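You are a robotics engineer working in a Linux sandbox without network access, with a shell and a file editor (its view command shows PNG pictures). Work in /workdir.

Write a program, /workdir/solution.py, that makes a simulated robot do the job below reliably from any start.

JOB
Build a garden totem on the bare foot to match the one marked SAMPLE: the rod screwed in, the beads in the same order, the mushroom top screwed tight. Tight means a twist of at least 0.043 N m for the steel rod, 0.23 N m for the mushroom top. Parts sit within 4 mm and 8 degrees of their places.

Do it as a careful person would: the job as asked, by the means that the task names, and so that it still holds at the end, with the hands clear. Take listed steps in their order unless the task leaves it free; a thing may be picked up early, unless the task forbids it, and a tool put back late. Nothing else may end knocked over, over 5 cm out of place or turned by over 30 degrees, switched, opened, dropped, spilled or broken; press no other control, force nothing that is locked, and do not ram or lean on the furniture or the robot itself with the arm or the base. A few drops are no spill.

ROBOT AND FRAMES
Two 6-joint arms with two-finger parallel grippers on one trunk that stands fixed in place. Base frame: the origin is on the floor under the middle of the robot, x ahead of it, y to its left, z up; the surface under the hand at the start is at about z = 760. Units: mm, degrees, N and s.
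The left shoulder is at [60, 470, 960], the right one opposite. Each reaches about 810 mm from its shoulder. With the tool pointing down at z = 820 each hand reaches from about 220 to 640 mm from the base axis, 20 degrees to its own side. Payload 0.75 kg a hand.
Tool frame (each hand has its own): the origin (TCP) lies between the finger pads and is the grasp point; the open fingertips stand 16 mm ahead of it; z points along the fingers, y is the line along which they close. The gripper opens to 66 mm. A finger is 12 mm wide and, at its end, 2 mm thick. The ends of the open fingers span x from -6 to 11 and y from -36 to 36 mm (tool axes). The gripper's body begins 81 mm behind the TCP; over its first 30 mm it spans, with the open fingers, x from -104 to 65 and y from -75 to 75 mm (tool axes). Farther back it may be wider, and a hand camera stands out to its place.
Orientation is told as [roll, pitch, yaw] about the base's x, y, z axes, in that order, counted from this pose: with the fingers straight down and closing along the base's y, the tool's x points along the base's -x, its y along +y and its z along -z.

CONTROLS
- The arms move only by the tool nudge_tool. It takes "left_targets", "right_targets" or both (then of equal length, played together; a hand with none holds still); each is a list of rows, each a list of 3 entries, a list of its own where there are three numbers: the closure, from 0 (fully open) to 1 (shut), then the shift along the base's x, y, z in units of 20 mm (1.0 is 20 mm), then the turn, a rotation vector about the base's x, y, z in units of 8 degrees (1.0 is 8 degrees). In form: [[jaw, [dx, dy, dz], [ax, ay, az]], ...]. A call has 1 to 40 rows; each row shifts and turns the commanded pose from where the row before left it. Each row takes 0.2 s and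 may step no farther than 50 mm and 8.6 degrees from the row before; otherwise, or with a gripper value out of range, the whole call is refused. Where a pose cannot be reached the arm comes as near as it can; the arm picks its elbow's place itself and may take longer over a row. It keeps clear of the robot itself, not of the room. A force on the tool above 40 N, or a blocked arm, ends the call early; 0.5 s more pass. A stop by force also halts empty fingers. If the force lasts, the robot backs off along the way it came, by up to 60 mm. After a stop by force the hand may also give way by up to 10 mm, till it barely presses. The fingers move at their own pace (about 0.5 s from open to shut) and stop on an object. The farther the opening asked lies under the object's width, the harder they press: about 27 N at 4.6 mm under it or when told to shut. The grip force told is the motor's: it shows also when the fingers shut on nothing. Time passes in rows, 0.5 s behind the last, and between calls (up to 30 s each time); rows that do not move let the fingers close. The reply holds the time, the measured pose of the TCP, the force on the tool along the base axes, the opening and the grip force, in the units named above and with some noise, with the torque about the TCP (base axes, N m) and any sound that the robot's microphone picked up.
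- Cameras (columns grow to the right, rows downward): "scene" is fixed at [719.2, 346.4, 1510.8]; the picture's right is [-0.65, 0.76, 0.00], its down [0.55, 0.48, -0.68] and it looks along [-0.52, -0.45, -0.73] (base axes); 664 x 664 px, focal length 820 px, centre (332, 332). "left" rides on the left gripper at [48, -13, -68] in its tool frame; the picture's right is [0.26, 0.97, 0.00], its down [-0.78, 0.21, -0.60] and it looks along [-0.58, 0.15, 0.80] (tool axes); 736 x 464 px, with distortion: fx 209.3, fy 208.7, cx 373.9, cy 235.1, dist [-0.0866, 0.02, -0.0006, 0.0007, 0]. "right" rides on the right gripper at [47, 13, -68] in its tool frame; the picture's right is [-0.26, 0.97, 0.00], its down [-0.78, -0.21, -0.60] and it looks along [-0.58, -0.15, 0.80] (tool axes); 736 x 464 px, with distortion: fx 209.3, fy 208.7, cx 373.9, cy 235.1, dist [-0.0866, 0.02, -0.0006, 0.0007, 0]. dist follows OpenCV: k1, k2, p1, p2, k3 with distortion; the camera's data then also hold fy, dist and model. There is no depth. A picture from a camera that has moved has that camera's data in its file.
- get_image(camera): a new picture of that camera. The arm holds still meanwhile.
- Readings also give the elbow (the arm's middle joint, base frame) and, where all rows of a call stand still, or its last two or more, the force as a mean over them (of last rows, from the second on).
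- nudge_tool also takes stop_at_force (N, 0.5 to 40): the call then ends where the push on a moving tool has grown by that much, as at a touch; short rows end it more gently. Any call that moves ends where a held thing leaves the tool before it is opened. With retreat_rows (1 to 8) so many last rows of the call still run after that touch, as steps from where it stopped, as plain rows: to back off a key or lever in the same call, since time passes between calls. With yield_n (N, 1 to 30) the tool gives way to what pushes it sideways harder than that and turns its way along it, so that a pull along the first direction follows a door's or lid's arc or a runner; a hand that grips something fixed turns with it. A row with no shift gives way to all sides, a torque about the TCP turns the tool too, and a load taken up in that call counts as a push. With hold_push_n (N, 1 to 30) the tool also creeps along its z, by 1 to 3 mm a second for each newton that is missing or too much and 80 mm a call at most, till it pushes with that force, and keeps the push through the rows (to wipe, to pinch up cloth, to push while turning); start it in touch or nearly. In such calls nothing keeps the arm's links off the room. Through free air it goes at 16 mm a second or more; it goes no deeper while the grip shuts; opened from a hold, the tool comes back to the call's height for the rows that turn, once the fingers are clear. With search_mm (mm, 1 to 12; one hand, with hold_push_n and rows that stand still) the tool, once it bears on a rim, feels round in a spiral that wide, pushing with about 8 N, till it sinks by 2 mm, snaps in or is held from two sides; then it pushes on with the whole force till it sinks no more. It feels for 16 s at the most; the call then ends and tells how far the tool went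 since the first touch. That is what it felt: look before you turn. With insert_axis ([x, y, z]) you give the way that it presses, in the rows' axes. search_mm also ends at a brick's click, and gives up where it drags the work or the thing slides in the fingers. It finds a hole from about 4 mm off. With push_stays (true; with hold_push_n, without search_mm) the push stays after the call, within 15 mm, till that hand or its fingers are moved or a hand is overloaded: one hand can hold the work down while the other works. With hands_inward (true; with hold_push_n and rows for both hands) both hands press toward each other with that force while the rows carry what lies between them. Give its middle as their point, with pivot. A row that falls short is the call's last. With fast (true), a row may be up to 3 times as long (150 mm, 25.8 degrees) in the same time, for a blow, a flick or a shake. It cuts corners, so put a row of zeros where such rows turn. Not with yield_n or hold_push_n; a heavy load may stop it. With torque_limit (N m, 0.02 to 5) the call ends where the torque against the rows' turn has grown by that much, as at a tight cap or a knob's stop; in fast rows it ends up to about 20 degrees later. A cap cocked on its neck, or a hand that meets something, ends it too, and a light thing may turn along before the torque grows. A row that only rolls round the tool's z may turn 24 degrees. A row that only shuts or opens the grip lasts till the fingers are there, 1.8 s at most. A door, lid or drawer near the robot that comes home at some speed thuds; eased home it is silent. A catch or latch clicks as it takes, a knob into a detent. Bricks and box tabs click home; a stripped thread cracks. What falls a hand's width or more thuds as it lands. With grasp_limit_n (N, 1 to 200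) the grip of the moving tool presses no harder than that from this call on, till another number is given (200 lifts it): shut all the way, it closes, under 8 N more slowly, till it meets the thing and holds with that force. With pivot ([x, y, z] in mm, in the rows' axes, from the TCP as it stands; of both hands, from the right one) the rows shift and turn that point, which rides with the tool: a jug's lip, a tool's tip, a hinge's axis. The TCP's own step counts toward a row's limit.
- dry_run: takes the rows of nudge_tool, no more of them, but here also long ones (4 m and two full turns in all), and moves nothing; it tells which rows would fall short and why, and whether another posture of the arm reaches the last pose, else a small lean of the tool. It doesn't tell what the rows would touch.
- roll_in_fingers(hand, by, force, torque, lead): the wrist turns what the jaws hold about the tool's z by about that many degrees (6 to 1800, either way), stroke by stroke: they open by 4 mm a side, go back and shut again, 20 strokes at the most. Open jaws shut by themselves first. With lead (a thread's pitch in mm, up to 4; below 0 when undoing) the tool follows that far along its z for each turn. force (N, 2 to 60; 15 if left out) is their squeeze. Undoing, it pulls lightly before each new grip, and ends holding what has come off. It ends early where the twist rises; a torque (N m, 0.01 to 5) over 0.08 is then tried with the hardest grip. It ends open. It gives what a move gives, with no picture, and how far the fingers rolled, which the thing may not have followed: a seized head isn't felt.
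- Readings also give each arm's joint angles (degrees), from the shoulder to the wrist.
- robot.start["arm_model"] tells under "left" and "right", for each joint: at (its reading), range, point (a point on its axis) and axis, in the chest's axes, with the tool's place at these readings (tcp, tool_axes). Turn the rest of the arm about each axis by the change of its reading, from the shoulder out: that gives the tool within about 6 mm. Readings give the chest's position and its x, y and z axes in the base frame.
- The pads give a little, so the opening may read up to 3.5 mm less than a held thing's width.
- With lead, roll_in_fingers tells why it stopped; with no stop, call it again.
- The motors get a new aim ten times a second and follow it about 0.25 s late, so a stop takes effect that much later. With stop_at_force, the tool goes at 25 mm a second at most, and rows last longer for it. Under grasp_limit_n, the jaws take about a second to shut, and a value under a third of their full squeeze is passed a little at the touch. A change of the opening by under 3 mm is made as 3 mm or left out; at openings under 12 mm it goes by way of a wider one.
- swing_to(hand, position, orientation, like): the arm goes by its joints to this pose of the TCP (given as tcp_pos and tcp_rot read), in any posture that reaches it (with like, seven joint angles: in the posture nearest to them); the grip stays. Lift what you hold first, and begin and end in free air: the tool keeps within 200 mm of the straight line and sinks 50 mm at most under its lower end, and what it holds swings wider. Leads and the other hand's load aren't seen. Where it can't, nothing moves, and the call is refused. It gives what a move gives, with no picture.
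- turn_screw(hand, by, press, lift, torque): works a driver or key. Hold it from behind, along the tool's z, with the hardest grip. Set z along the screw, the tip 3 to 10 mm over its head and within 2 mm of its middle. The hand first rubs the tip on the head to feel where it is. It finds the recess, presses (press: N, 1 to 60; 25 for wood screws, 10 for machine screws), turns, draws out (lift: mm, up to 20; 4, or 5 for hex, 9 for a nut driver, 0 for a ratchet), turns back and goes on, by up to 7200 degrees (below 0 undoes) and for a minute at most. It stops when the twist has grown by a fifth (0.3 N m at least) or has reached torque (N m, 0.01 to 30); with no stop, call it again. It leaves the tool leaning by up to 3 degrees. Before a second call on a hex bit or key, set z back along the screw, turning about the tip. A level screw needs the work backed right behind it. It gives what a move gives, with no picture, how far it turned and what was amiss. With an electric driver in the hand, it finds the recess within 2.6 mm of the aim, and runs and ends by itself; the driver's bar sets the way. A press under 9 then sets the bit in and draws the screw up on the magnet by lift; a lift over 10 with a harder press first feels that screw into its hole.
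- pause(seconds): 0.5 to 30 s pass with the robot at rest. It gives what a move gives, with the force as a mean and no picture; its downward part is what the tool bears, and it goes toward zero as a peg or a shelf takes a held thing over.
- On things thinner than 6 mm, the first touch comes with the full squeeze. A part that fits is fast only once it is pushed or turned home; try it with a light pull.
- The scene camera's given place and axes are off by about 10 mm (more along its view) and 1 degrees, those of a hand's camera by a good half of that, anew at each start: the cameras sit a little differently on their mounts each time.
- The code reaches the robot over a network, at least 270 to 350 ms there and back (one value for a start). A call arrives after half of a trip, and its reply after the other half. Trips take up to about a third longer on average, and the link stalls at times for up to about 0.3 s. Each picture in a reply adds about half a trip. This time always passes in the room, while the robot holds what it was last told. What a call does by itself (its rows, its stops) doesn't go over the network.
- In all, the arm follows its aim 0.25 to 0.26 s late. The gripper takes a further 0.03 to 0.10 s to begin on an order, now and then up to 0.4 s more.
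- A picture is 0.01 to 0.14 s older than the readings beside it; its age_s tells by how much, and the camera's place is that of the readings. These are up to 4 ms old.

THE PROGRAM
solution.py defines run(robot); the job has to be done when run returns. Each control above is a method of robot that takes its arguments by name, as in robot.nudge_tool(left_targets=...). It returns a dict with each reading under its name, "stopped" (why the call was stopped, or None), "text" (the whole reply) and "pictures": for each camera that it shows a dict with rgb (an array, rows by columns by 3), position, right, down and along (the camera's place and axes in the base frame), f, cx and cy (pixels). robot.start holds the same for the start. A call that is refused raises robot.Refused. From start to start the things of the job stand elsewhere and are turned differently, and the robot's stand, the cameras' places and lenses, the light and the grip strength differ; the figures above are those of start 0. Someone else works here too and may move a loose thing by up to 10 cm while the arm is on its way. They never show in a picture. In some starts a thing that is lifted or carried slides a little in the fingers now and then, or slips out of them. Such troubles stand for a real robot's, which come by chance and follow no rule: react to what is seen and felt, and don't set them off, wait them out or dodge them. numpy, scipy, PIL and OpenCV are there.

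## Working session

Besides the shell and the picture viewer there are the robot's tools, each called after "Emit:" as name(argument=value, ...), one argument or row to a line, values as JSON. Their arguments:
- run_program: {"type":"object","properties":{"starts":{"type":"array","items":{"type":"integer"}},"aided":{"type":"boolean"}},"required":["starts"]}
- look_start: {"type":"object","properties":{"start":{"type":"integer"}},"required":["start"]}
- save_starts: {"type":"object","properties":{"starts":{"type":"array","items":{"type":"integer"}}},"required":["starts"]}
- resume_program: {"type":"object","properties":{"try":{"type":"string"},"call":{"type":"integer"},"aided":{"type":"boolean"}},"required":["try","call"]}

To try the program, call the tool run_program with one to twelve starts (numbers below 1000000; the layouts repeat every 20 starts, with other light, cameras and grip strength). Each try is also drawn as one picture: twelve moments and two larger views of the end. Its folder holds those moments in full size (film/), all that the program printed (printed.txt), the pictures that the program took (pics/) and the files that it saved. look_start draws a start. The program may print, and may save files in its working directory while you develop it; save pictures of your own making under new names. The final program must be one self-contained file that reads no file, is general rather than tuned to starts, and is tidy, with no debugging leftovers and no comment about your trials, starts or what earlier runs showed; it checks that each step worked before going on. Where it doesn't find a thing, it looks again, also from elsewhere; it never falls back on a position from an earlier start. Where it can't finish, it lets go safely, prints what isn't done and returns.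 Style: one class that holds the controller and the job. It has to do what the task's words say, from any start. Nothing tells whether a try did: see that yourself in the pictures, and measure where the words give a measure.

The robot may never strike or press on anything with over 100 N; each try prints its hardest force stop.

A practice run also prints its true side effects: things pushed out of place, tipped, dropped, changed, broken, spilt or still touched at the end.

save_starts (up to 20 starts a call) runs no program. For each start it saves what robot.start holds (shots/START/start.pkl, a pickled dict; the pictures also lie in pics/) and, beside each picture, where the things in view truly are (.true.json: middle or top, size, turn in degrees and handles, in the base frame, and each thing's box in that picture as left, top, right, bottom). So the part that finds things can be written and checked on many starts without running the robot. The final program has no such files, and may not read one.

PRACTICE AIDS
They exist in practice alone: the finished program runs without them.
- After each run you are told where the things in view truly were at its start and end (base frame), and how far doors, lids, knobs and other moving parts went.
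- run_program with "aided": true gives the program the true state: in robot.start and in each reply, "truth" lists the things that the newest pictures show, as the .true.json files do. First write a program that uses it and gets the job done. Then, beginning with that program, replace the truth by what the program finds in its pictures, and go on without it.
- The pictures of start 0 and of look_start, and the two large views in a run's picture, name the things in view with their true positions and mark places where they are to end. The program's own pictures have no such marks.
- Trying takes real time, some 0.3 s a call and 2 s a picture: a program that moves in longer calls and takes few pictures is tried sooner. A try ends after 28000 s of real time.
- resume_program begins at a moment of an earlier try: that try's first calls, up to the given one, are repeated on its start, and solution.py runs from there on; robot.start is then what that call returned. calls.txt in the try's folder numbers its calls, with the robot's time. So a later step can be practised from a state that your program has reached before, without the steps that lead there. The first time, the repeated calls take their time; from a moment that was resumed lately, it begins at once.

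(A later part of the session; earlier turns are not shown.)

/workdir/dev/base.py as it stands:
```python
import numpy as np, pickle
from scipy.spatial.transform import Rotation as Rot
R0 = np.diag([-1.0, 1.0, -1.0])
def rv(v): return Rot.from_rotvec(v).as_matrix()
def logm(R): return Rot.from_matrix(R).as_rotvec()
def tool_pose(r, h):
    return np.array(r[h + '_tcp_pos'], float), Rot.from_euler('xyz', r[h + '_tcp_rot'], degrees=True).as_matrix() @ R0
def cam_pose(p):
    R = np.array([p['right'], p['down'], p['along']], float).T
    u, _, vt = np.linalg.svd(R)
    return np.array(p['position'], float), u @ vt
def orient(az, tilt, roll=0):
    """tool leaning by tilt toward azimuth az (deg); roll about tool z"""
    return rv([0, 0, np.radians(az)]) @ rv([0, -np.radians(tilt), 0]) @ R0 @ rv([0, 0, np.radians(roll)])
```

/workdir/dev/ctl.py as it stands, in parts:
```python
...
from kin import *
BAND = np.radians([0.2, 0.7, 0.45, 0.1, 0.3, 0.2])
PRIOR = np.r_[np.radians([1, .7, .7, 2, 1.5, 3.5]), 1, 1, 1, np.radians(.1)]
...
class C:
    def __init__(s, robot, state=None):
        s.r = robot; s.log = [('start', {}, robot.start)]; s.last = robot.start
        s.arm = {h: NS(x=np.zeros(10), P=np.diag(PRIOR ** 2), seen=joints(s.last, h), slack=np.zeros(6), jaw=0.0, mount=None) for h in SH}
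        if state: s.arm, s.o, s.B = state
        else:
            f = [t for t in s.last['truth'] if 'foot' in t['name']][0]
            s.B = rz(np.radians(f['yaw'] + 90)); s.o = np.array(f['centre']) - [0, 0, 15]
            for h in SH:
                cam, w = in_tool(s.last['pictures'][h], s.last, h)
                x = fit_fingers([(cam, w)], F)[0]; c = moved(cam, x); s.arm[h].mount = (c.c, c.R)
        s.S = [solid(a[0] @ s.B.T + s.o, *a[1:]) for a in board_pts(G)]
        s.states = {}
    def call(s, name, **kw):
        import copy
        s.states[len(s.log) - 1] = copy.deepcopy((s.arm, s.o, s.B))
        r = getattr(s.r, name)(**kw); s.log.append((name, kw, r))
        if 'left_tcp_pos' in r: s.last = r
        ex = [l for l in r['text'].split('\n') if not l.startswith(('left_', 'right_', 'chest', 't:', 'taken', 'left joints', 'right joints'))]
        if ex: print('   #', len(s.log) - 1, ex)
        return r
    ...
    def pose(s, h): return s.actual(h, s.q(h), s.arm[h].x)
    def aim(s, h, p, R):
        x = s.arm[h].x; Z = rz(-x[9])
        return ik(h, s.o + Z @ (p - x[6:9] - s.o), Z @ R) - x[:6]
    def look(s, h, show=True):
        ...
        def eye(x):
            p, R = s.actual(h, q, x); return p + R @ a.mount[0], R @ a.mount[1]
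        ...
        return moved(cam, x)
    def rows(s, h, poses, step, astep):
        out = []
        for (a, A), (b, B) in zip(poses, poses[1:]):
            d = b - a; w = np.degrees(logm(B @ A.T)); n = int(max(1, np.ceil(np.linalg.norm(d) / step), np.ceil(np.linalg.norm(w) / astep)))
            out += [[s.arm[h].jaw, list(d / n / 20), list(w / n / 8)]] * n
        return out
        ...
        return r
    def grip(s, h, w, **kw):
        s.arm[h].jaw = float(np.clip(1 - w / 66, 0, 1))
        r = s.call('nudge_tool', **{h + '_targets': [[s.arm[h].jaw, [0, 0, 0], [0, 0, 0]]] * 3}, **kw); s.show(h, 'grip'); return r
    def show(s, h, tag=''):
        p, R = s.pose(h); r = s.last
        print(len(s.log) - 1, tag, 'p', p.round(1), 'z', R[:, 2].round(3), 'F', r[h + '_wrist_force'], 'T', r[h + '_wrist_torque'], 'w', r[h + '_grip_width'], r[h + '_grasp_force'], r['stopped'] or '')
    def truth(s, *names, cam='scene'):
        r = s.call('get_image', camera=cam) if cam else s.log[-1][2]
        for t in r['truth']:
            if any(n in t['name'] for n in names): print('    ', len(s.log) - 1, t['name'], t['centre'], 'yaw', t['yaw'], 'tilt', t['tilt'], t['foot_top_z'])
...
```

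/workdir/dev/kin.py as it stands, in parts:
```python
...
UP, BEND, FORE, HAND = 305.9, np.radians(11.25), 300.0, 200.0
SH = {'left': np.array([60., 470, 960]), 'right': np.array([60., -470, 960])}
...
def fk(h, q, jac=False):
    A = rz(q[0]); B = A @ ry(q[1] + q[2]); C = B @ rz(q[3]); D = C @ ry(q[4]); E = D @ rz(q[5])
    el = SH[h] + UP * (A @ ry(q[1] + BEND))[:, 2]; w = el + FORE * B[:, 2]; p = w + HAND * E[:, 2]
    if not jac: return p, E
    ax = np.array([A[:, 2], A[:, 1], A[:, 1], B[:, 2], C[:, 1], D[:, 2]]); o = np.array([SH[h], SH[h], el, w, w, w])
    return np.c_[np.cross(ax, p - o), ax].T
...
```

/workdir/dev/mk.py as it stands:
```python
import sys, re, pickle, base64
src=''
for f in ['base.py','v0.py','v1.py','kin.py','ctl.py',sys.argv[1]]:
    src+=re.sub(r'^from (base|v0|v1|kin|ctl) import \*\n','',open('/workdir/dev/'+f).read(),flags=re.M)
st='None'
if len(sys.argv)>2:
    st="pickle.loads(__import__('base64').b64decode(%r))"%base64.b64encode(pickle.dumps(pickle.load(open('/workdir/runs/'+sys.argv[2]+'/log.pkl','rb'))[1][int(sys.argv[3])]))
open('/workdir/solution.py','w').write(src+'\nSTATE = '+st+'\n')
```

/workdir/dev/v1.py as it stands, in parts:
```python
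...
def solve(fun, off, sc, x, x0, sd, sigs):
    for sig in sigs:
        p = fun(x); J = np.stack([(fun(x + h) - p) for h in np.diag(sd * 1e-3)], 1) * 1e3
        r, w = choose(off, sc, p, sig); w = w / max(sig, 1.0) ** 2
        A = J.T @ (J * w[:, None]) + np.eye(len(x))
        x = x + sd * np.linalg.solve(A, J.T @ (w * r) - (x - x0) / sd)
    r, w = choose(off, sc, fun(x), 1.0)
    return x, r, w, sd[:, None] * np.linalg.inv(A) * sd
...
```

```bash
cd /workdir/dev; cat > t8.py <<'E'
from kin import *
np.set_printoptions(suppress=True, linewidth=200, precision=2, floatmode='fixed')
rec=pickle.load(open('../runs/008_start2/rec.pkl','rb'))
for k in (1,):
    R=rec[60*k:60*k+60]
    for a,b in zip(R,R[1:]):
        print(np.degrees(b[0]-a[0]),np.degrees(b[1]-a[1]),np.degrees(b[0]-b[1]))
E
python3 t8.py
```

```text
[0.00 0.00 0.00 0.00 0.00 0.00] [ 0.03 -0.07  0.12 -0.01 -0.04  0.01] [ 0.17 -1.76  0.11  0.11 -0.33 -0.13]
[0.00 0.00 0.00 0.00 0.00 0.00] [ 0.01 -0.06  0.07 -0.02  0.01 -0.04] [ 0.16 -1.70  0.03  0.13 -0.35 -0.09]
[ 0.15  0.30 -0.30  0.15  0.15  0.15] [ 0.14 -0.01  0.02  0.10 -0.03  0.08] [ 0.17 -1.39 -0.28  0.17 -0.17 -0.02]
[ 0.15  0.30 -0.30  0.15  0.15  0.15] [ 0.21 -0.01 -0.00  0.01  0.01  0.30] [ 0.11 -1.08 -0.58  0.31 -0.02 -0.17]
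[ 0.15  0.30 -0.30  0.15  0.15  0.15] [ 0.00 -0.04 -0.04  0.61  0.09 -0.07] [ 0.26 -0.74 -0.84 -0.15  0.04  0.06]
[ 0.15  0.30 -0.30  0.15  0.15  0.15] [ 0.27 -0.00 -0.15 -0.00  0.00 -0.01] [ 0.14 -0.44 -0.98  0.00  0.19  0.22]
[ 0.15  0.30 -0.30  0.15  0.15  0.15] [ 0.08  0.15 -0.44  0.11  0.20  0.01] [ 0.21 -0.29 -0.85  0.05  0.14  0.36]
[ 0.15  0.30 -0.30  0.15  0.15  0.15] [ 0.23  0.22 -0.16 -0.02  0.02  0.32] [ 0.13 -0.21 -0.99  0.21  0.27  0.19]
[ 0.15  0.30 -0.30  0.15  0.15  0.15] [ 0.12  0.50 -0.58  0.24  0.41  0.52] [ 0.15 -0.40 -0.71  0.12  0.01 -0.18]
[ 0.15  0.30 -0.30  0.15  0.15  0.15] [ 0.28  0.22 -0.12  0.05 -0.01  0.27] [ 0.02 -0.32 -0.89  0.22  0.17 -0.29]
[ 0.15  0.30 -0.30  0.15  0.15  0.15] [ 0.05  0.04 -0.04 -0.03 -0.03  0.08] [ 0.13 -0.06 -1.16  0.40  0.35 -0.23]
[-0.15 -0.30  0.30 -0.15 -0.15 -0.15] [-0.00  0.02 -0.07 -0.00  0.05  0.00] [-0.02 -0.38 -0.79  0.25  0.15 -0.38]
[-0.15 -0.30  0.30 -0.15 -0.15 -0.15] [-0.01  0.01 -0.03  0.03 -0.00 -0.06] [-0.16 -0.69 -0.46  0.07  0.00 -0.46]
[-0.15 -0.30  0.30 -0.15 -0.15 -0.15] [-0.05  0.00  0.01  0.00 -0.04 -0.03] [-0.27 -0.99 -0.17 -0.08 -0.11 -0.59]
[-0.15 -0.30  0.30 -0.15 -0.15 -0.15] [-0.39 -0.01  0.11 -0.00 -0.04 -1.03] [-0.03 -1.28  0.02 -0.23 -0.22  0.29]
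[-0.15 -0.30  0.30 -0.15 -0.15 -0.15] [-0.16 -0.04  0.03  0.05  0.00 -0.15] [-0.02 -1.54  0.29 -0.43 -0.37  0.29]
[-0.15 -0.30  0.30 -0.15 -0.15 -0.15] [-0.02 -0.06  0.58 -0.52 -0.32  0.07] [-0.15 -1.78  0.01 -0.06 -0.20  0.07]
[-0.15 -0.30  0.30 -0.15 -0.15 -0.15] [-0.07 -0.16  0.01 -0.06  0.01 -0.01] [-0.23 -1.92  0.30 -0.15 -0.36 -0.07]
[-0.15 -0.30  0.30 -0.15 -0.15 -0.15] [-0.26 -0.36  0.36  0.01 -0.16 -0.29] [-0.12 -1.86  0.24 -0.32 -0.35  0.06]
[-0.15 -0.30  0.30 -0.15 -0.15 -0.15] [-0.18 -0.42  0.54  0.04 -0.24 -0.30] [-0.09 -1.74  0.00 -0.51 -0.26  0.22]
[ 0.15  0.30 -0.30  0.15  0.15  0.15] [-0.00 -0.04  0.04 -0.03 -0.02  0.01] [ 0.06 -1.40 -0.34 -0.32 -0.08  0.35]
[ 0.15  0.30 -0.30  0.15  0.15  0.15] [ 0.06  0.00  0.02 -0.18  0.19  0.29] [ 0.15 -1.10 -0.66  0.01 -0.13  0.21]
[ 0.15  0.30 -0.30  0.15  0.15  0.15] [ 0.07 -0.03 -0.06  0.11  0.06  0.10] [ 0.23 -0.77 -0.90  0.05 -0.04  0.26]
[ 0.15  0.30 -0.30  0.15  0.15  0.15] [ 0.20 -0.01 -0.13 -0.03 -0.04  0.21] [ 0.19 -0.46 -1.06  0.23  0.15  0.21]
[ 0.15  0.30 -0.30  0.15  0.15  0.15] [ 0.31  0.24 -0.68  0.04  0.28  0.30] [ 0.02 -0.40 -0.68  0.34  0.02  0.06]
[ 0.15  0.30 -0.30  0.15  0.15  0.15] [ 0.01  0.42 -0.35  0.50  0.11  0.12] [ 0.16 -0.52 -0.63 -0.01  0.06  0.09]
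[ 0.15  0.30 -0.30  0.15  0.15  0.15] [ 0.13  0.02 -0.02 -0.04  0.02  0.27] [ 0.18 -0.24 -0.91  0.18  0.19 -0.03]
[ 0.15  0.30 -0.30  0.15  0.15  0.15] [ 0.22  0.18 -0.13  0.05 -0.03  0.24] [ 0.11 -0.12 -1.08  0.28  0.37 -0.12]
[ 0.15  0.30 -0.30  0.15  0.15  0.15] [ 0.02  0.41 -0.42  0.66  0.28 -0.13] [ 0.25 -0.23 -0.96 -0.23  0.24  0.16]
[ 0.04 -1.05  0.27  0.07 -0.04 -1.20] [ 0.22  0.02 -0.04 -0.28  0.12 -0.67] [ 0.06 -1.29 -0.65  0.12  0.07 -0.36]
[0.00 0.00 0.00 0.00 0.00 0.00] [ 0.00 -0.02 -0.02 -0.01  0.02 -0.14] [ 0.06 -1.27 -0.63  0.13  0.05 -0.22]
[ 0.22 -1.04 -0.78 -1.00 -0.57  1.27] [ 0.06 -0.55 -0.43 -0.81 -0.41  1.02] [ 0.22 -1.76 -0.98 -0.06 -0.11  0.03]
[-1.03  0.07 -1.92 -0.08  0.57 -0.47] [-0.88 -0.08 -2.03 -0.10  0.39 -0.51] [ 0.08 -1.61 -0.88 -0.05  0.08  0.07]
[-0.49  0.14  1.87  0.46  1.32 -0.02] [-0.23  0.04  0.82  0.21  1.49  0.30] [-0.18 -1.50  0.18  0.21 -0.10 -0.26]
[-0.37 -0.32  0.57 -0.07 -0.55 -0.05] [-0.47 -0.06  0.90  0.19 -0.61 -0.22] [-0.09 -1.76 -0.16 -0.05 -0.03 -0.09]
[0.00 0.00 0.00 0.00 0.00 0.00] [-0.00 -0.02  0.03 -0.00  0.01 -0.00] [-0.08 -1.74 -0.19 -0.05 -0.04 -0.09]
[-0.95  0.89 -0.15 -1.08  0.10  0.88] [-0.94 -0.05  0.09 -0.89 -0.07  0.44] [-0.08 -0.80 -0.43 -0.24  0.13  0.35]
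[ 0.54 -0.09 -0.55  2.37  0.27 -1.26] [ 0.33  0.03 -0.27  1.99  0.38 -0.73] [ 0.13 -0.92 -0.70  0.14  0.02 -0.18]
[-0.33 -0.16 -1.19 -0.27 -0.86  0.88] [ 0.03 -0.04 -1.24 -0.40 -0.31  1.00] [-0.23 -1.04 -0.65  0.28 -0.53 -0.30]
[ 0.78 -3.48  0.97 -1.64  0.57 -0.14] [ 0.32 -2.65  0.16 -1.25  0.11 -0.29] [ 0.23 -1.87  0.16 -0.11 -0.07 -0.15]
[0.00 0.00 0.00 0.00 0.00 0.00] [ 0.00 -0.02  0.04 -0.00  0.01  0.00] [ 0.23 -1.85  0.13 -0.11 -0.08 -0.15]
[ 0.38 -0.81  2.92  1.60 -1.28  0.05] [ 0.50 -0.89  3.00  0.97 -1.31 -0.10] [ 0.11 -1.77  0.05  0.52 -0.06 -0.01]
[-0.43  0.60 -1.38  1.15 -0.95 -0.49] [-0.19 -0.07 -0.30  1.60 -0.89 -0.60] [-0.13 -1.10 -1.04  0.07 -0.12  0.10]
[ 0.36 -0.27  0.13 -1.02 -0.09 -1.10] [ 0.04  0.02 -0.18 -0.99 -0.10 -0.63] [ 0.18 -1.40 -0.73  0.04 -0.11 -0.37]
[-0.28  0.31 -0.01 -0.32 -0.20  0.66] [ 0.00 -0.04 -0.02 -0.38 -0.05  0.53] [-0.10 -1.04 -0.71  0.10 -0.26 -0.23]
[0.00 0.00 0.00 0.00 0.00 0.00] [-0.00  0.01 -0.07 -0.00  0.03  0.00] [-0.09 -1.05 -0.64  0.10 -0.29 -0.24]
[-0.15  0.34 -0.41 -0.72 -0.94  0.34] [-0.12 -0.04 -0.39 -0.45 -0.80 -0.23] [-0.13 -0.68 -0.66 -0.18 -0.43  0.33]
[-0.61 -0.46  0.90  0.16 -0.06 -1.76] [-0.54  0.02  0.54 -0.00 -0.71 -1.10] [-0.20 -1.16 -0.30 -0.01  0.22 -0.32]
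[ 0.45  0.84 -1.40  0.43 -0.29 -0.69] [ 0.17  0.05 -0.86  0.15 -0.02 -0.69] [ 0.08 -0.37 -0.84  0.26 -0.04 -0.33]
[ 0.16  0.14  0.82 -1.56  1.78 -0.13] [ 0.13  0.14  0.00 -1.34  1.85 -0.28] [ 0.11 -0.37 -0.03  0.04 -0.11 -0.18]
[0.00 0.00 0.00 0.00 0.00 0.00] [ 0.00  0.02  0.02 -0.02  0.03 -0.04] [ 0.11 -0.39 -0.04  0.06 -0.14 -0.14]
[-0.85  1.07 -0.02  0.30 -0.30  0.33] [-0.59  1.07  0.03  0.29 -0.14  0.01] [-0.15 -0.39 -0.09  0.07 -0.29  0.17]
[ 0.39 -0.78  1.23 -0.40 -0.66  0.37] [ 0.05  0.02  1.07 -0.27 -0.68  0.49] [ 0.19 -1.19  0.07 -0.07 -0.27  0.05]
[ 0.43 -0.00 -0.87  0.55 -1.24 -0.59] [ 0.61 -0.01 -0.17  0.31 -1.02 -0.20] [ 0.02 -1.19 -0.63  0.18 -0.49 -0.34]
[ 0.10 -1.36  0.37 -0.10  1.13 -0.38] [-0.02 -0.69 -0.05  0.07  0.54 -0.12] [ 0.14 -1.86 -0.21  0.01  0.11 -0.60]
[0.00 0.00 0.00 0.00 0.00 0.00] [ 0.01 -0.02  0.00  0.00  0.01  0.00] [ 0.13 -1.83 -0.21  0.00  0.09 -0.61]
[-0.32  0.94 -2.68  2.45 -0.37 -0.15] [ 0.01 -0.01 -1.92  1.92 -0.12 -0.57] [-0.20 -0.88 -0.97  0.53 -0.16 -0.19]
[ 0.64  0.31 -1.33 -0.02  0.95  0.10] [ 0.30 -0.07 -1.21  0.41  0.40  0.12] [ 0.13 -0.50 -1.10  0.10  0.39 -0.21]
[-0.18  0.88 -0.02 -0.17  0.23 -0.10] [ 0.01  0.74 -0.49  0.08  0.81 -0.56] [-0.05 -0.36 -0.63 -0.15 -0.19  0.24]
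```

```bash
cd /workdir/dev; cat p2.py p3.py p4.py; python3 - <<'E'
import pickle
from ctl import *
log,st=pickle.load(open('../runs/007_start2/log.pkl','rb'))
for i,(n,kw,r) in enumerate(log[:14]):
    t=[x for x in r.get('truth',[]) if 'rod' in x['name']]
    print(i,n,list(r.keys())[:3],t and (t[0]['centre'],t[0]['yaw'],t[0]['tilt']))
print(log[0][2]['truth'][0]); print([ (t['name'],t['size']) for t in log[0][2]['truth']])
print([r for n,kw,r in log if n=='nudge_tool'][3]['text'])
E
cat ../runs/007_start2/calls.txt | head -20
```

```text
def main(s):
    h = 'left'; R = orient(-55, 0); rod = np.array([365, 15, 0.]); foot = np.array([375, 100, 0.]); up = np.array([0, 0, 1.])
    s.go('right', (300, -480, 1100), orient(0, 0), 30, step=40); s.look(h); s.grip(h, 30)
    s.go(h, rod + up * 960, R); s.look(h)
    s.go(h, rod + up * 935, R, 1); s.look(h)
    s.go(h, rod + up * 902, R, 0.6, 8); s.look(h)
    s.grip(h, 0); s.look(h); s.truth('rod', cam=None)
    s.go(h, rod + up * 920, R, 2, 1); s.go(h, rod + up * 955, R, 2); s.look(h); s.truth('rod', cam=None)
    s.go(h, foot + up * 950, R, 2); s.look(h); s.truth('rod', cam=None)
    s.go(h, foot + up * 938, R, 0.6, 8); s.look(h); s.truth('rod')
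    s.call('pause', seconds=0.5)
def main(s):
    h = 'left'; R = orient(-55, 0); foot = np.array([375, 100, 0.]); up = np.array([0, 0, 1.])
    for z in (931, 927, 923, 919):
        s.follow(h, [(foot + up * z, R)]); s.show(h); s.truth('rod', 'foot', cam=h)
    s.call('nudge_tool', left_targets=[[1, [0, 0, 0], [0, 0, 0]]] * 6, hold_push_n=3); s.show(h); s.truth('rod', 'foot', cam=h)
    for i in range(12):
        r = s.call('roll_in_fingers', hand=h, by=240, force=27, lead=1.25, torque=0.06); s.show(h); s.truth('rod', cam=h)
        if r['stopped']: break
    s.truth('rod', 'foot')
def main(s):
    h = 'left'; foot = np.array([375, 100, 0.]); up = np.array([0, 0, 1.])
    s.follow(h, [(foot + up * 931, orient(-55, 0))]); s.follow(h, [(foot + up * 925, orient(-55, 0))]); s.show(h); s.truth('rod', 'foot', cam=h)
    for i in range(16):
        s.grip(h, 20); s.look(h, False)
        s.follow(h, [(foot + up * 921, orient(-55 + a, 0)) for a in (range(0, 91, 10) if i == 0 else range(-90, 91, 10))], astep=20, fast=True, hold=2)
        s.look(h, False); s.go(h, foot + up * 921, orient(35, 0), 1, 2)
        s.grip(h, 0)
        s.follow(h, [(foot + up * 920, orient(-55 + a, 0)) for a in range(84, -91, -6)]); s.show(h); s.truth('rod', cam=h)
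    s.truth('rod', 'foot')
0 start ['stopped', 'text', 't'] ([375.0, 101.0, 878.0], -91.0, 0)
1 nudge_tool ['stopped', 'text', 't'] ([375.0, 100.0, 875.0], -91.0, 0)
2 nudge_tool ['stopped', 'text', 't'] ([375.0, 100.0, 869.0], -92.0, 0)
3 get_image ['stopped', 'text', 'taken'] ([375.0, 100.0, 869.0], -92.0, 0)
4 nudge_tool ['stopped', 'text', 't'] ([375.0, 100.0, 869.0], -92.0, 0)
5 get_image ['stopped', 'text', 'taken'] ([375.0, 100.0, 869.0], -92.0, 0)
6 nudge_tool ['stopped', 'text', 't'] ([375.0, 100.0, 869.0], -92.0, 0)
7 get_image ['stopped', 'text', 'taken'] ([375.0, 100.0, 869.0], -92.0, 0)
8 nudge_tool ['stopped', 'text', 't'] ([375.0, 100.0, 869.0], -92.0, 0)
9 nudge_tool ['stopped', 'text', 't'] ([375.0, 100.0, 869.0], -92.0, 0)
10 nudge_tool ['stopped', 'text', 't'] ([375.0, 100.0, 869.0], -92.0, 0)
11 nudge_tool ['stopped', 'text', 't'] ([374.0, 99.0, 869.0], 84.0, 0)
12 get_image ['stopped', 'text', 'taken'] ([374.0, 99.0, 869.0], 83.0, 0)
13 nudge_tool ['stopped', 'text', 't'] ([374.0, 99.0, 869.0], 83.0, 0)
{'name': 'blue bead', 'centre': [262.0, 85.0, 785.0], 'size': [50.0, 50.0, 30.0], 'yaw': 23.0, 'tilt': 0, 'foot_top_z': [770.0, 800.0]}
[('blue bead', [50.0, 50.0, 30.0]), ('yellow bead', [54.0, 54.0, 15.0]), ('green bead', [42.0, 42.0, 36.0]), ('pink bead', [50.0, 50.0, 15.0]), ('purple bead', [34.0, 34.0, 26.0]), ('steel rod', [8.0, 8.0, 144.0]), ('mushroom top', [50.0, 50.0, 39.0]), ('bare totem foot', [80.0, 80.0, 30.0]), ('totem board', [470.0, 220.0, 40.0]), ('sample totem', [80.0, 80.0, 192.0]), ('painted plate', [224.0, 232.0, 21.0]), ('phone', [153.0, 76.0, 10.0]), ('palette', [134.0, 88.0, 11.0]), ('dusty tile', [108.0, 108.0, 7.0])]
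t: 53.3
left_tcp_pos: [372.9, 98.8, 916.5]
left_tcp_rot: [0.6, -1.1, 33.9]
left_wrist_force: [-3.9, 4.1, -0.2]
left_mean force: [-3.95, 5.24, -0.58]
left_wrist_torque: [-0.03, -0.12, -0.06]
left_grip_width: 19.8
left_grasp_force: 0.0
left_joint angles: [50.4, 28.9, 0.0, 76.1, -1.2, 75.5, 84.5]
left_elbow: [185.9, 318.1, 1193.9]
right_tcp_pos: [296.9, -481.1, 1106.5]
right_tcp_rot: [1.0, -0.3, -0.3]
right_wrist_force: [1.1, 0.4, -0.2]
right_mean force: [0.95, 0.1, 0.26]
right_wrist_torque: [-0.03, 0.0, -0.01]
right_grip_width: 65.9
right_grasp_force: 0.0
right_joint angles: [-3.5, -22.6, 0.0, 103.7, 1.0, 98.6, -3.1]
right_elbow: [0.1, -466.1, 1260.1]
left joints allow a turn about the tool's z of: [260.0, -90.0]
chest position: [-0.1, -0.1, 960.1]
chest axes: [[1.0, 0.0, 0.0], [0.0, 1.0, 0.0], [0.0, 0.0, 1.0]]
1 3.2 s nudge_tool
2 3.5 s get_image
3 5.6 s nudge_tool
4 8.7 s nudge_tool
5 10.0 s nudge_tool
6 10.4 s get_image
7 12.1 s nudge_tool
8 13.4 s nudge_tool
9 14.8 s nudge_tool
10 15.1 s get_image
11 16.8 s nudge_tool
12 18.2 s nudge_tool
13 19.5 s nudge_tool
14 19.9 s get_image
15 21.7 s nudge_tool
16 22.1 s get_image
17 23.7 s nudge_tool
18 25.2 s nudge_tool
19 26.5 s nudge_tool
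20 26.8 s get_image
```

```bash
cd /workdir/dev; python3 - <<'E'
s=open('ctl.py').read()
a=s.index('    def rows(s, h'); b=s.index('    def grip(s')
new='''    def sync(s, h):
        a = s.arm[h]; q = s.q(h); a.cmd = q + band(q)[0]; p, R = fk(h, a.cmd)
        s.call('swing_to', hand=h, position=list(p), orientation=list(Rot.from_matrix(R @ R0).as_euler('xyz', degrees=True)))
    def send(s, h, cmds, hold=1, **kw):
        a = s.arm[h]; rows = []; p, R = fk(h, a.cmd)
        for c in cmds:
            p1, R1 = fk(h, c); d = p1 - p; w = np.degrees(logm(R1 @ R.T)); p, R = p1, R1
            n = int(max(1, np.ceil(np.linalg.norm(d) / 48), np.ceil(np.linalg.norm(w) / (25 if kw.get('fast') else 8.4))))
            rows += [[a.jaw, list(d / n / 20), list(w / n / 8)]] * n
        rows += [[a.jaw, [0, 0, 0], [0, 0, 0]]] * hold; a.cmd = cmds[-1]
        for i in range(0, len(rows), 40):
            r = s.call('nudge_tool', **{h + '_targets': rows[i:i + 40]}, **kw)
            if r['stopped']: break
        return r
    def trace(s, h, qs, free=True, **kw):
        a = s.arm[h]; q = s.q(h); mid, half = band(q); side = np.clip((a.cmd - q - mid) / half, -1, 1); cmds = []; run = np.zeros(6)
        for g in qs:
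            d = g - q; q = g; side = np.clip(side + d / np.radians(.04), -1, 1); mid, half = band(q); run = np.where(d * run >= 0, run + d, d)
            cmds.append(q + mid + side * half + np.where(side > 0, a.trim[1], a.trim[0]))
        r = s.send(h, cmds, **kw)
        if free and not r['stopped']:
            k = np.abs(run) > np.radians(1); e = np.clip(q - s.q(h), -.007, .007); a.trim[(run > 0).astype(int), np.arange(6)] += 0.25 * k * e
        return r
    def follow(s, h, path, step=25, astep=7, **kw):
        p, R = s.pose(h); qs = []
        for p1, R1 in path:
            p1 = np.array(p1, float); w = logm(R1 @ R.T); n = int(max(1, np.ceil(np.linalg.norm(p1 - p) / step), np.ceil(np.degrees(np.linalg.norm(w)) / astep)))
            qs += [s.aim(h, p + (p1 - p) * t, rv(w * t) @ R) for t in np.arange(1, n + 1) / n]; p, R = p1, R1
        return s.trace(h, qs, **kw)
    def miss(s, h, p, R, at=np.zeros(3)):
        a, A = s.pose(h); return np.r_[p + R @ at - a - A @ at, np.degrees(logm(R @ A.T))]
    def settle(s, h, p, R, tol=(.8, .8, 2, 1, 1, 1.5), at=np.zeros(3), n=6):
        a = s.arm[h]; W = 1 / np.array(tol); was = np.zeros(6); q0 = s.q(h); es = []
        for i in range(n + 1):
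            e = s.miss(h, p, R, at) * W; es.append(round(float(np.linalg.norm(e)), 1))
            if np.linalg.norm(e) < 1.2 or i == n: break
            q = s.q(h); J = fk(h, q + a.x[:6], True); J[:3] += np.cross(J[3:].T, R @ at).T; J[3:] *= 180 / np.pi; J *= W[:, None]; best = (np.inf,)
            for m in range(1, 64):
                k = m >> np.arange(6) & 1 > 0; d = np.zeros(6); d[k] = np.linalg.solve(J[:, k].T @ J[:, k] + np.eye(k.sum()) * 30, J[:, k].T @ e)
                d = np.sign(d) * np.maximum(np.abs(d), 1.5 * JUMP); cost = ((e - J @ d) ** 2).sum() + ((J * JUMP)[:, k] ** 2).sum()
                if cost < best[0]: best = cost, d
            d = best[1]; mid, half = band(q); sg = np.sign(d); stuck = (sg == was) & (np.abs(q - q0) < np.radians(.06))
            c = np.where(sg == 0, (a.cmd + q + mid) / 2, q + d + mid + sg * half + np.where(sg > 0, a.trim[1], a.trim[0]))
            c = np.where(stuck & (sg != 0), sg * np.maximum(sg * c, sg * a.cmd + JUMP), c); was, q0 = sg, q
            if s.send(h, [c])['stopped']: break
        return es
    def go(s, h, p, R, fine=False, **kw):
        p = np.array(p, float); s.follow(h, [(p, R)], **kw); e = s.miss(h, p, R)
        es = s.settle(h, p, R, **(fine if isinstance(fine, dict) else {})) if fine else ''
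        s.show(h, 'go %s %s' % (e.round(1), es))
'''
s=s[:a]+new+s[b:]
s=s.replace("BAND = np.radians([0.2, 0.7, 0.45, 0.1, 0.3, 0.2])","""JUMP = np.radians([.08, .1, .15, .18, .18, .2])
def band(q):
    fore = FORE * np.sin(q[1] + q[2]); reach = UP * np.sin(q[1] + BEND) + fore
    return np.radians([0, -.00256 * reach, -.0015 * fore, 0, -.1, 0]), np.radians([.14, .1 + .00157 * reach, .45, .15, .2, .2])""")
s=s.replace("slack=np.zeros(6)","trim=np.zeros((2, 6)), cmd=None")
s=s.replace("""        s.states = {}
""","""        s.states = {}
        if not state:
            for h in SH: s.sync(h)
""")
s=s.replace("""    def truth(s, *names, cam='scene'):
        r = s.call('get_image', camera=cam) if cam else s.log[-1][2]""","""    def true(s, name):
        for n, kw, r in s.log[::-1]:
            for t in r.get('truth', []):
                if name in t['name']: return NS(p=np.array(t['centre']), yaw=t['yaw'], tilt=t['tilt'], z=t['foot_top_z'])
    def truth(s, *names, cam=None):
        r = s.call('get_image', camera=cam) if cam else s.log[-1][2]""")
s=s.replace("'left joints', 'right joints'","'left joints', 'right joints', 'truth'")
open('ctl.py','w').write(s)
E
cat > p6.py <<'E'
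def main(s):
    up = np.array([0, 0, 1.]); foot = s.o * [1, 1, 0]; rod = s.true('rod').p * [1, 1, 0]
    h = min(SH, key=lambda h: np.linalg.norm(SH[h] - s.o)); other = [k for k in SH if k != h][0]
    az = np.degrees(np.arctan2(*(foot - SH[h])[1::-1])); D = np.linalg.norm((foot - SH[h])[:2]); tilt = 0 if D < 550 else 35
    print(h, az, D)
    s.go(other, (280, SH[other][1], 1100), orient(0, 0), step=40); s.look(h); s.grip(h, 30)
    R = orient(az, tilt); c = foot + up * 975
    s.go(h, c, R, True); s.look(h); s.look(h)
    a = s.arm[h]; keep = a.x.copy(), a.P.copy()
    for j in range(6):
        for sg in (1, -1):
            q = s.aim(h, c, R); d = np.eye(6)[j] * np.radians(3) * (1 if j not in (1, 2) else 0.7)
            s.trace(h, [q + sg * d * t for t in (.5, 1, 1, .6, .3, .1, 0)]); print('joint', j, sg, s.miss(h, c, R).round(1), s.settle(h, c, R))
            a.P = keep[1] + np.diag(np.r_[[.01] * 6, 0, 0, 0, 0] ** 2); s.look(h); a.x, a.P = keep[0].copy(), keep[1].copy()
    for b in (-40, -20, 0, 20, 40, 20, 0, -20, -40):
        s.go(h, c - up * 40, orient(az + b, tilt), True); s.look(h)
    print(np.degrees(a.trim).round(2))
E
python3 mk.py p6.py
```

```text
(no output)
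```

Emit:
run_program(
  starts=[7,0],
  aided=true,
)

```text
start 7: the program ran to its end; ended at 84 s after 64 calls; force stops 0; side effects: none; picture: runs/009_start7/film.png
truly, at the start (base frame, mm): blue bead middle [402.0, -65.0, 785.0], turned -94.0 degrees; yellow bead middle [555.0, 155.0, 778.0], turned -90.0 degrees; green bead middle [416.0, 46.0, 788.0], turned -88.0 degrees; pink bead middle [550.0, 341.0, 768.0], turned 26.0 degrees; purple bead middle [399.0, 156.0, 783.0], turned -176.0 degrees; steel rod middle [515.0, -35.0, 842.0], turned -90.0 degrees; mushroom top middle [475.0, 146.0, 790.0], turned -84.0 degrees; sample totem middle [557.0, -135.0, 866.0], turned -90.0 degrees; totem board middle [495.0, 50.0, 780.0], turned -90.0 degrees; bare totem foot middle [525.0, 50.0, 785.0], turned -90.0 degrees
truly, at the end (base frame, mm): blue bead middle [402.0, -65.0, 785.0], turned -94.0 degrees; yellow bead middle [555.0, 155.0, 778.0], turned -90.0 degrees; green bead middle [416.0, 46.0, 788.0], turned -88.0 degrees; pink bead middle [550.0, 341.0, 768.0], turned 26.0 degrees; purple bead middle [399.0, 156.0, 783.0], turned -176.0 degrees; steel rod middle [515.0, -35.0, 842.0], turned -90.0 degrees; mushroom top middle [475.0, 146.0, 790.0], turned -84.0 degrees; bare totem foot middle [525.0, 50.0, 785.0], turned -90.0 degrees; totem board middle [495.0, 50.0, 780.0], turned -90.0 degrees; sample totem middle [557.0, -135.0, 866.0], turned -90.0 degrees; painted plate middle [799.0, -18.0, 771.0], turned -90.0 degrees; palette middle [899.0, 142.0, 766.0], turned -52.0 degrees
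818] F [-3.1, 2.3, -0.1] T [0.08, -0.08, 0.02] w 30.1 0.0 
48 look left corr [ 0.2 -0.4  0.6] [-0.2  0.1  0.1] w 0.59 dq [ 0.17 -0.04  0.04 -0.32 -0.06 -0.4 ] q [-34.  42.  56. -29.  60.  58.]
49 go [-0.2 -0.2 -0.3  0.1 -0.1  0.2] [0.5] p [525.2  50.2 935.3] z [ 0.266 -0.509 -0.819] F [12.8, -9.1, -0.7] T [0.04, 0.2, -0.03] w 30.1 0.1 
50 look left corr [-0.2  0.4 -0. ] [ 0.1 -0.  -0. ] w 0.62 dq [ 0.17 -0.08  0.11 -0.18 -0.03 -0.43] q [-38.  37.  66. -19.  47.  34.]
51 go [ 0.   0.9 -0.3  0.1  0.1  0.2] [1.2] p [525.   49.1 935.3] z [ 0.426 -0.387 -0.818] F [11.3, -10.0, -1.3] T [0.06, 0.17, 0.0] w 30.1 0.0 
52 look left corr [-0.1  0.5 -0.1] [ 0.2 -0.  -0.1] w 0.61 dq [ 0.17 -0.11  0.17 -0.08  0.03 -0.36] q [-42.  35.  69.   0.  41.   1.]
53 go [ 0.3  0.2  0.5  0.1  0.2 -0. ] [0.6] p [524.7  49.8 934.5] z [ 0.534 -0.217 -0.817] F [-7.6, 9.5, -1.3] T [-0.18, -0.03, -0.06] w 30.1 0.0 
54 look left corr [-0.4 -0.4 -0.9] [ 0.2 -0.1 -0. ] w 0.58 dq [ 0.08 -0.03  0.18  0.15  0.05 -0.5 ] q [-47.  37.  66.  19.  46. -34.]
55 go [ 0.1  0.2  0.4 -0.   0.  -0. ] [0.3] p [524.9  49.8 934.6] z [ 0.574 -0.02  -0.819] F [-9.2, 11.6, -0.9] T [-0.13, 0.03, -0.08] w 30.1 0.1 
56 look left corr [-0.3  0.  -0.9] [ 0.1  0.  -0.1] w 0.63 dq [ 0.05  0.02  0.25  0.16  0.01 -0.45] q [-50.  43.  55.  29.  60. -57.]
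57 go [0.4 0.2 0.3 0.4 0.  0. ] [0.7] p [524.6  49.8 934.7] z [ 0.531 -0.221 -0.818] F [11.1, -11.1, -0.6] T [0.18, 0.01, 0.01] w 30.1 0.0 
58 look left corr [ 0.2 -0.2  0.5] [-0.1 -0.1  0.1] w 0.58 dq [ 0.04 -0.01  0.22  0.25 -0.02 -0.59] q [-46.  37.  66.  19.  46. -33.]
59 go [-0.3  0.  -0.2 -0.2  0.  -0.1] [0.5] p [525.3  50.  935.2] z [ 0.427 -0.382 -0.82 ] F [9.4, -9.0, -1.2] T [0.11, 0.05, -0.01] w 30.1 0.1 
60 look left corr [0.2 0.1 1.2] [-0.2 -0.   0. ] w 0.62 dq [ 0.1  -0.12  0.19  0.05 -0.02 -0.52] q [-42.  35.  69.   0.  41.   0.]
61 go [ 0.   0.2  0.7 -0.1  0.1  0.2] [0.5] p [525.   49.8 934.3] z [ 0.268 -0.506 -0.82 ] F [-9.7, 6.6, -1.2] T [-0.05, -0.12, 0.06] w 30.1 0.1 
62 look left corr [ 0.3 -0.2  0.4] [-0.2 -0.   0.1] w 0.63 dq [ 0.14 -0.12  0.14 -0.09 -0.11 -0.48] q [-38.  37.  66. -19.  47.  34.]
63 go [ 0.4 -0.1  0.7 -0.1 -0.   0. ] [0.6] p [524.6  50.1 934.3] z [ 0.079 -0.567 -0.82 ] F [-12.8, 8.5, -0.4] T [0.01, -0.17, 0.1] w 30.1 0.1 
64 look left corr [ 0.  -0.5 -0.1] [-0.1  0.1  0. ] w 0.6 dq [ 0.12 -0.08  0.1  -0.24 -0.13 -0.48] q [-34.  43.  56. -29.  60.  58.]
[[ 0.01 -0.   -0.24 -0.05  0.11 -0.07]
 [-0.01  0.11 -0.09  0.04  0.18 -0.1 ]]

start 0: the program ran to its end; ended at 94 s after 73 calls; force stops 0; side effects: none; picture: runs/009_start0/film.png
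truly, at the start (base frame, mm): blue bead middle [305.0, -56.0, 785.0], turned 60.0 degrees; yellow bead middle [306.0, -153.0, 778.0], turned -118.0 degrees; green bead middle [484.0, -146.0, 788.0], turned -23.0 degrees; pink bead middle [304.0, 231.0, 768.0], turned 177.0 degrees; purple bead middle [450.0, 66.0, 783.0], turned -89.0 degrees; steel rod middle [415.0, -135.0, 842.0], turned -90.0 degrees; mushroom top middle [369.0, 152.0, 790.0], turned -52.0 degrees; sample totem middle [457.0, -235.0, 866.0], turned -90.0 degrees; bare totem foot middle [425.0, -50.0, 785.0], turned -90.0 degrees; totem board middle [395.0, -50.0, 780.0], turned -90.0 degrees; phone middle [659.0, 183.0, 765.0], turned -126.0 degrees
truly, at the end (base frame, mm): blue bead middle [305.0, -56.0, 785.0], turned 60.0 degrees; yellow bead middle [306.0, -153.0, 778.0], turned -118.0 degrees; green bead middle [484.0, -146.0, 788.0], turned -23.0 degrees; pink bead middle [304.0, 231.0, 768.0], turned 177.0 degrees; purple bead middle [450.0, 66.0, 783.0], turned -89.0 degrees; steel rod middle [415.0, -135.0, 842.0], turned -90.0 degrees; mushroom top middle [369.0, 152.0, 790.0], turned -52.0 degrees; bare totem foot middle [425.0, -50.0, 785.0], turned -90.0 degrees; totem board middle [395.0, -50.0, 780.0], turned -90.0 degrees; sample totem middle [457.0, -235.0, 866.0], turned -90.0 degrees; painted plate middle [699.0, -118.0, 771.0], turned -90.0 degrees; phone middle [659.0, 183.0, 765.0], turned -126.0 degrees; palette middle [799.0, 42.0, 766.0], turned -52.0 degrees
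566  0.086 -0.82 ] F [-0.7, -1.2, -1.7] T [0.1, 0.05, -0.03] w 29.9 0.0 
55 look right corr [-1.3 -1.2 -1.8] [-0.2  0.2 -0.1] w 0.6 dq [-0.35 -0.93  1.47  2.19 -2.27  3.86] q [ 58.  29.  80. -36.  54.  62.]
56 go [-0.5 -0.5  0.4 -0.2 -0.2  0. ] [0.9] p [425.5 -49.5 934.6] z [ 0.498  0.281 -0.82 ] F [6.4, 8.2, -1.9] T [-0.18, 0.03, -0.05] w 29.9 0.1 
57 look right corr [0.4 0.4 0.6] [ 0.2 -0.4  0.1] w 0.6 dq [-0.33 -0.99  1.5   1.87 -2.58  4.04] q [ 54.  24.  87. -25.  40.  35.]
58 go [-0.2 -0.   0.   0.1  0.2 -0.1] [0.3] p [425.2 -50.  935. ] z [ 0.378  0.432 -0.819] F [4.5, 6.3, -3.5] T [-0.03, -0.08, 0.01] w 29.9 0.1 
59 look right corr [0.2 0.4 0.4] [ 0.2 -0.3  0.1] w 0.61 dq [-0.32 -1.07  1.57  1.83 -2.92  3.99] q [49. 23. 90. -2. 35. -4.]
62 go [0.1 1.2 1.2 0.1 0.2 0.2] [1.6, 1.2, 1.1] p [425.4 -50.7 934.8] z [ 0.211  0.535 -0.818] F [1.0, 0.4, 0.0] T [0.16, -0.11, -0.09] w 29.9 0.0 
63 look right corr [-0.2  0.8  1. ] [ 0.2 -0.2  0.1] w 0.59 dq [-0.25 -1.17  1.54  1.97 -3.07  3.8 ] q [ 44.  24.  87.  21.  40. -44.]
64 go [0.2 0.6 1.3 0.2 0.1 0. ] [1.0] p [424.8 -50.6 933.7] z [ 0.012  0.571 -0.821] F [-7.4, -5.9, -0.3] T [-0.01, -0.16, -0.02] w 29.9 0.1 
65 look right corr [-0.1  0.5  0.7] [0.3 0.  0.1] w 0.56 dq [-0.27 -1.22  1.51  2.35 -3.02  3.48] q [ 40.  29.  80.  32.  54. -70.]
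66 go [ 0.2  0.7  0.9 -0.   0.1 -0.1] [1.0] p [424.8 -50.7 934.1] z [ 0.205  0.536 -0.819] F [6.8, 5.3, -3.1] T [0.04, 0.05, 0.02] w 29.9 0.0 
67 look right corr [ 0.1 -0.5 -0.6] [-0.1 -0.1 -0. ] w 0.57 dq [-0.29 -1.22  1.61  2.15 -3.1   3.55] q [ 44.  25.  87.  21.  41. -44.]
68 go [-0.3 -0.1 -0.2 -0.   0.3 -0.1] [0.4] p [425.3 -49.9 935.2] z [ 0.379  0.434 -0.817] F [6.1, 6.0, -2.1] T [0.07, 0.07, -0.01] w 29.9 0.2 
69 look right corr [ 0.4 -1.  -1.4] [-0.2  0.  -0.2] w 0.61 dq [-0.37 -1.16  1.73  1.92 -3.11  3.77] q [49. 23. 90. -2. 35. -4.]
70 go [ 0.2 -0.   0.4 -0.1  0.   0.3] [0.4] p [424.8 -50.  934.6] z [ 0.504  0.277 -0.818] F [-4.9, -7.3, -0.4] T [0.21, -0.01, 0.06] w 29.9 0.1 
71 look right corr [ 0.2 -0.6 -1. ] [-0.3  0.  -0.3] w 0.6 dq [-0.38 -1.06  1.73  1.62 -2.87  4.14] q [ 54.  25.  87. -25.  41.  36.]
72 go [ 0.6  0.2 -0.   0.  -0.   0. ] [0.8] p [424.4 -50.2 935. ] z [ 0.566  0.089 -0.819] F [-4.6, -7.7, -0.1] T [0.22, 0.05, 0.06] w 29.9 0.0 
73 look right corr [-1.3 -0.1 -0.5] [-0.2  0.3 -0.1] w 0.6 dq [-0.32 -1.04  1.74  1.9  -2.55  4.07] q [ 58.  29.  80. -35.  54.  62.]
[[ 0.01 -0.02 -0.1  -0.04  0.04  0.05]
 [-0.04  0.1  -0.12  0.14  0.16  0.06]]
```

```bash
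cd /workdir; head -34 runs/009_start0/printed.txt | cut -c1-130; ls -la --time-style=full-iso runs/009_start*/printed.txt runs/009_start*/solution.py; grep -h look runs/009_start7/printed.txt | head -16 | cut -c1-110
```

```text
right 49.007804542372334 556.4395744373328
3 go [ 0.4  1.3 -1.9  0.1  0.5  0.3]  p [ 279.6  468.7 1101.9] z [ 0.008 -0.002 -1.   ] F [-0.2, -0.6, -4.6] T [0.08, -0.14, 0.04]
4 look right corr [-1.3  6.8  3.4] [ 3.2  1.1 -3.1] w 0.5 dq [-0.35 -0.31  0.05  2.98 -1.45  3.39] q [ 50.   8.  70.  -0. 103.  50
5 grip p [ 307.6 -160.2 1112. ] z [-0.027  0.044 -0.999] F [1.3, 2.8, 0.2] T [0.05, 0.04, 0.03] w 29.9 0.1 
6 go [-0.1  0.4 -0.4 -0.1 -0.1  0.2] [0.6] p [425.1 -50.4 975.4] z [ 0.377  0.432 -0.819] F [0.9, 0.4, 3.3] T [-0.15, 0.04, 0.01] 
7 look right corr [-0.5 -3.4 -0.4] [-0.1 -0.5 -0.2] w 0.57 dq [-0.48 -0.81  0.9   2.43 -2.05  3.6 ] q [49. 19. 87. -3. 40. -3.]
8 look right corr [-0.8 -0.3 -0.4] [ 0.  -0.2  0. ] w 0.59 dq [-0.4  -0.93  1.16  2.21 -2.32  3.74] q [49. 19. 87. -3. 40. -3.]
joint 0 1 [-0.1 -0.7 -0.1  0.1 -0.  -0.3] [0.9]
10 look right corr [-1.2 -0.4 -0.4] [ 0.1 -0.3  0. ] w 0.61 dq [-0.29 -1.18  1.63  1.97 -2.76  3.9 ] q [49. 20. 86. -2. 41. -4.]
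joint 0 -1 [ 0.2  1.4  1.2  0.2 -0.1  0.2] [1.9, 0.4]
13 look right corr [-1.1 -0.2 -0.1] [ 0.1 -0.3 -0. ] w 0.62 dq [-0.29 -1.16  1.53  1.92 -2.69  3.95] q [49. 20. 86. -2. 40. -4.]
joint 1 1 [ 0.5 -0.4 -1.   0.3 -0.  -0.1] [1.0]
15 look right corr [-0.9 -0.2 -0.1] [ 0.1 -0.3  0. ] w 0.6 dq [-0.29 -1.14  1.5   1.92 -2.69  3.91] q [49. 20. 86. -2. 41. -4.]
joint 1 -1 [ 0.7  0.1  1.1 -0.   0.  -0.3] [1.0]
17 look right corr [-1.  -0.3 -0.5] [ 0.1 -0.3  0. ] w 0.62 dq [-0.3  -1.13  1.57  1.95 -2.79  3.9 ] q [49. 20. 86. -2. 41. -4.]
joint 2 1 [-0.4  0.4  1.1  0.3 -0.3  0.3] [1.1]
19 look right corr [-0.9 -0.4 -0.5] [ 0.1 -0.3  0.1] w 0.61 dq [-0.31 -1.13  1.57  2.01 -2.75  3.82] q [49. 20. 86. -2. 41. -3.]
joint 2 -1 [ 0.3  0.5  0.5  0.1  0.2 -0.2] [0.8]
21 look right corr [-1.1 -0.3 -0.2] [ 0.  -0.3  0.1] w 0.62 dq [-0.29 -1.15  1.55  1.93 -2.69  3.89] q [49. 20. 86. -2. 41. -4.]
joint 3 1 [ 1.1 -0.1  1.1  0.  -0.4  0. ] [1.5, 1.8, 1.5, 1.4, 1.8, 1.0]
28 look right corr [-0.9 -0.3 -0.4] [ 0.1 -0.3  0. ] w 0.61 dq [-0.31 -1.13  1.54  1.95 -2.73  3.88] q [49. 20. 86. -2. 41. -4.]
joint 3 -1 [-0.2  1.3 -0.8  0.1 -0.   0.3] [1.7, 1.7, 0.9]
32 look right corr [-1.  -0.4 -0.2] [ 0.  -0.3  0. ] w 0.62 dq [-0.3  -1.16  1.54  1.93 -2.69  3.89] q [49. 20. 86. -2. 41. -4.]
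joint 4 1 [ 0.7  0.2  0.8  0.5  0.2 -0.6] [1.2, 0.5]
35 look right corr [-0.9 -0.2 -0.2] [ 0.1 -0.3  0. ] w 0.62 dq [-0.3  -1.13  1.5   1.97 -2.68  3.89] q [49. 20. 86. -3. 41. -4.]
joint 4 -1 [ 0.8  0.1 -0.5  0.1  0.1 -0.4] [1.1]
37 look right corr [-1.  -0.3 -0.4] [ 0.1 -0.3  0. ] w 0.61 dq [-0.29 -1.14  1.57  1.93 -2.78  3.89] q [49. 20. 86. -2. 41. -4.]
joint 5 1 [-1.  -0.5  0.9  0.1  0.2 -0.2] [1.5, 1.4, 0.3]
41 look right corr [-1.  -0.3 -0.3] [ 0.1 -0.3  0. ] w 0.62 dq [-0.3  -1.15  1.56  1.97 -2.74  3.89] q [49. 20. 86. -2. 41. -4.]
joint 5 -1 [ 0.9 -0.2  0.4  0.3  0.3 -0.4] [1.3, 1.5, 1.7, 1.9, 0.6]
47 look right corr [-1.1 -0.3 -0.3] [ 0.1 -0.3  0. ] w 0.62 dq [-0.3  -1.15  1.55  1.98 -2.71  3.88] q [50. 20. 86. -3. 41. -3.]
54 go [ 1.7 -0.4  1.3  0.1 -0.2 -0.2] [2.2, 1.8, 2.0, 1.6, 1.3, 1.3, 1.3] p [424.6 -49.3 933.7] z [ 0.566  0.086 -0.82 ] F [-0.7, 
55 look right corr [-1.3 -1.2 -1.8] [-0.2  0.2 -0.1] w 0.6 dq [-0.35 -0.93  1.47  2.19 -2.27  3.86] q [ 58.  29.  80. -36.  54.  6
56 go [-0.5 -0.5  0.4 -0.2 -0.2  0. ] [0.9] p [425.5 -49.5 934.6] z [ 0.498  0.281 -0.82 ] F [6.4, 8.2, -1.9] T [-0.18, 0.03, -0.0
-rw-r--r-- 1 agent agent  5631 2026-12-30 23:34:21.619229625 +0000 runs/009_start0/printed.txt
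-rw-r--r-- 1 agent agent 26213 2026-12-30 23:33:24.030643521 +0000 runs/009_start0/solution.py
-rw-r--r-- 1 agent agent  5627 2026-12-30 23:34:17.483229451 +0000 runs/009_start7/printed.txt
-rw-r--r-- 1 agent agent 26213 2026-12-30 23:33:23.886434458 +0000 runs/009_start7/solution.py
4 look left corr [-0.5 -0.6 -1.5] [0.1 0.2 0.1] w 0.42 dq [-0.08  0.05  0.21 -0.08 -0.11 -0.2 ] q [-51.  10.  
8 look left corr [1.4 1.3 1.2] [-0.2 -0.1  0.3] w 0.64 dq [ 0.15 -0.05  0.19 -0.16 -0.15 -0.26] q [-42.  33.  
9 look left corr [ 0.  -0.   0.2] [-0.  0.  0.] w 0.64 dq [ 0.15 -0.05  0.15 -0.16 -0.11 -0.28] q [-42.  33.  
12 look left corr [-0.2  0.3  0.5] [ 0. -0.  0.] w 0.63 dq [ 0.15 -0.14  0.2  -0.12 -0.06 -0.32] q [-42.  33. 
15 look left corr [-0.4  0.2  0.6] [0.1 0.1 0. ] w 0.64 dq [ 0.13 -0.12  0.16 -0.13  0.03 -0.35] q [-42.  33. 
17 look left corr [-0.1  0.3  0.6] [ 0.  0. -0.] w 0.64 dq [ 0.16 -0.11  0.14 -0.18 -0.01 -0.24] q [-42.  33. 
21 look left corr [-0.2  0.1  0.1] [ 0. -0. -0.] w 0.62 dq [ 0.14 -0.08  0.2  -0.16 -0.12 -0.28] q [-42.  33. 
23 look left corr [-0.2  0.  -0.1] [ 0.  0. -0.] w 0.62 dq [ 0.14 -0.07  0.19 -0.17 -0.1  -0.27] q [-42.  33. 
25 look left corr [-0.2  0.2  0.5] [0.1 0.1 0. ] w 0.64 dq [ 0.14 -0.09  0.12 -0.14  0.06 -0.3 ] q [-42.  33. 
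29 look left corr [-0.2  0.2  0.4] [0.1 0.  0. ] w 0.64 dq [ 0.14 -0.11  0.18 -0.11 -0.02 -0.33] q [-42.  33. 
32 look left corr [-0.3  0.2  0.3] [0. 0. 0.] w 0.63 dq [ 0.14 -0.12  0.22 -0.15 -0.07 -0.33] q [-42.  33.  64
34 look left corr [-0.2  0.4  0.3] [0. 0. 0.] w 0.62 dq [ 0.16 -0.13  0.22 -0.18 -0.05 -0.27] q [-42.  33.  64
41 look left corr [-0.1  0.3  0.4] [0. 0. 0.] w 0.64 dq [ 0.16 -0.1   0.16 -0.14 -0.02 -0.28] q [-42.  33.  64
43 look left corr [-0.3  0.1  0.3] [0. 0. 0.] w 0.62 dq [ 0.13 -0.1   0.17 -0.13 -0.04 -0.33] q [-42.  33.  64
45 look left corr [-0.1  0.2 -0. ] [-0.  0.  0.] w 0.63 dq [ 0.15 -0.09  0.22 -0.16 -0.14 -0.29] q [-42.  33. 
48 look left corr [ 0.2 -0.4  0.6] [-0.2  0.1  0.1] w 0.59 dq [ 0.17 -0.04  0.04 -0.32 -0.06 -0.4 ] q [-34.  4
```

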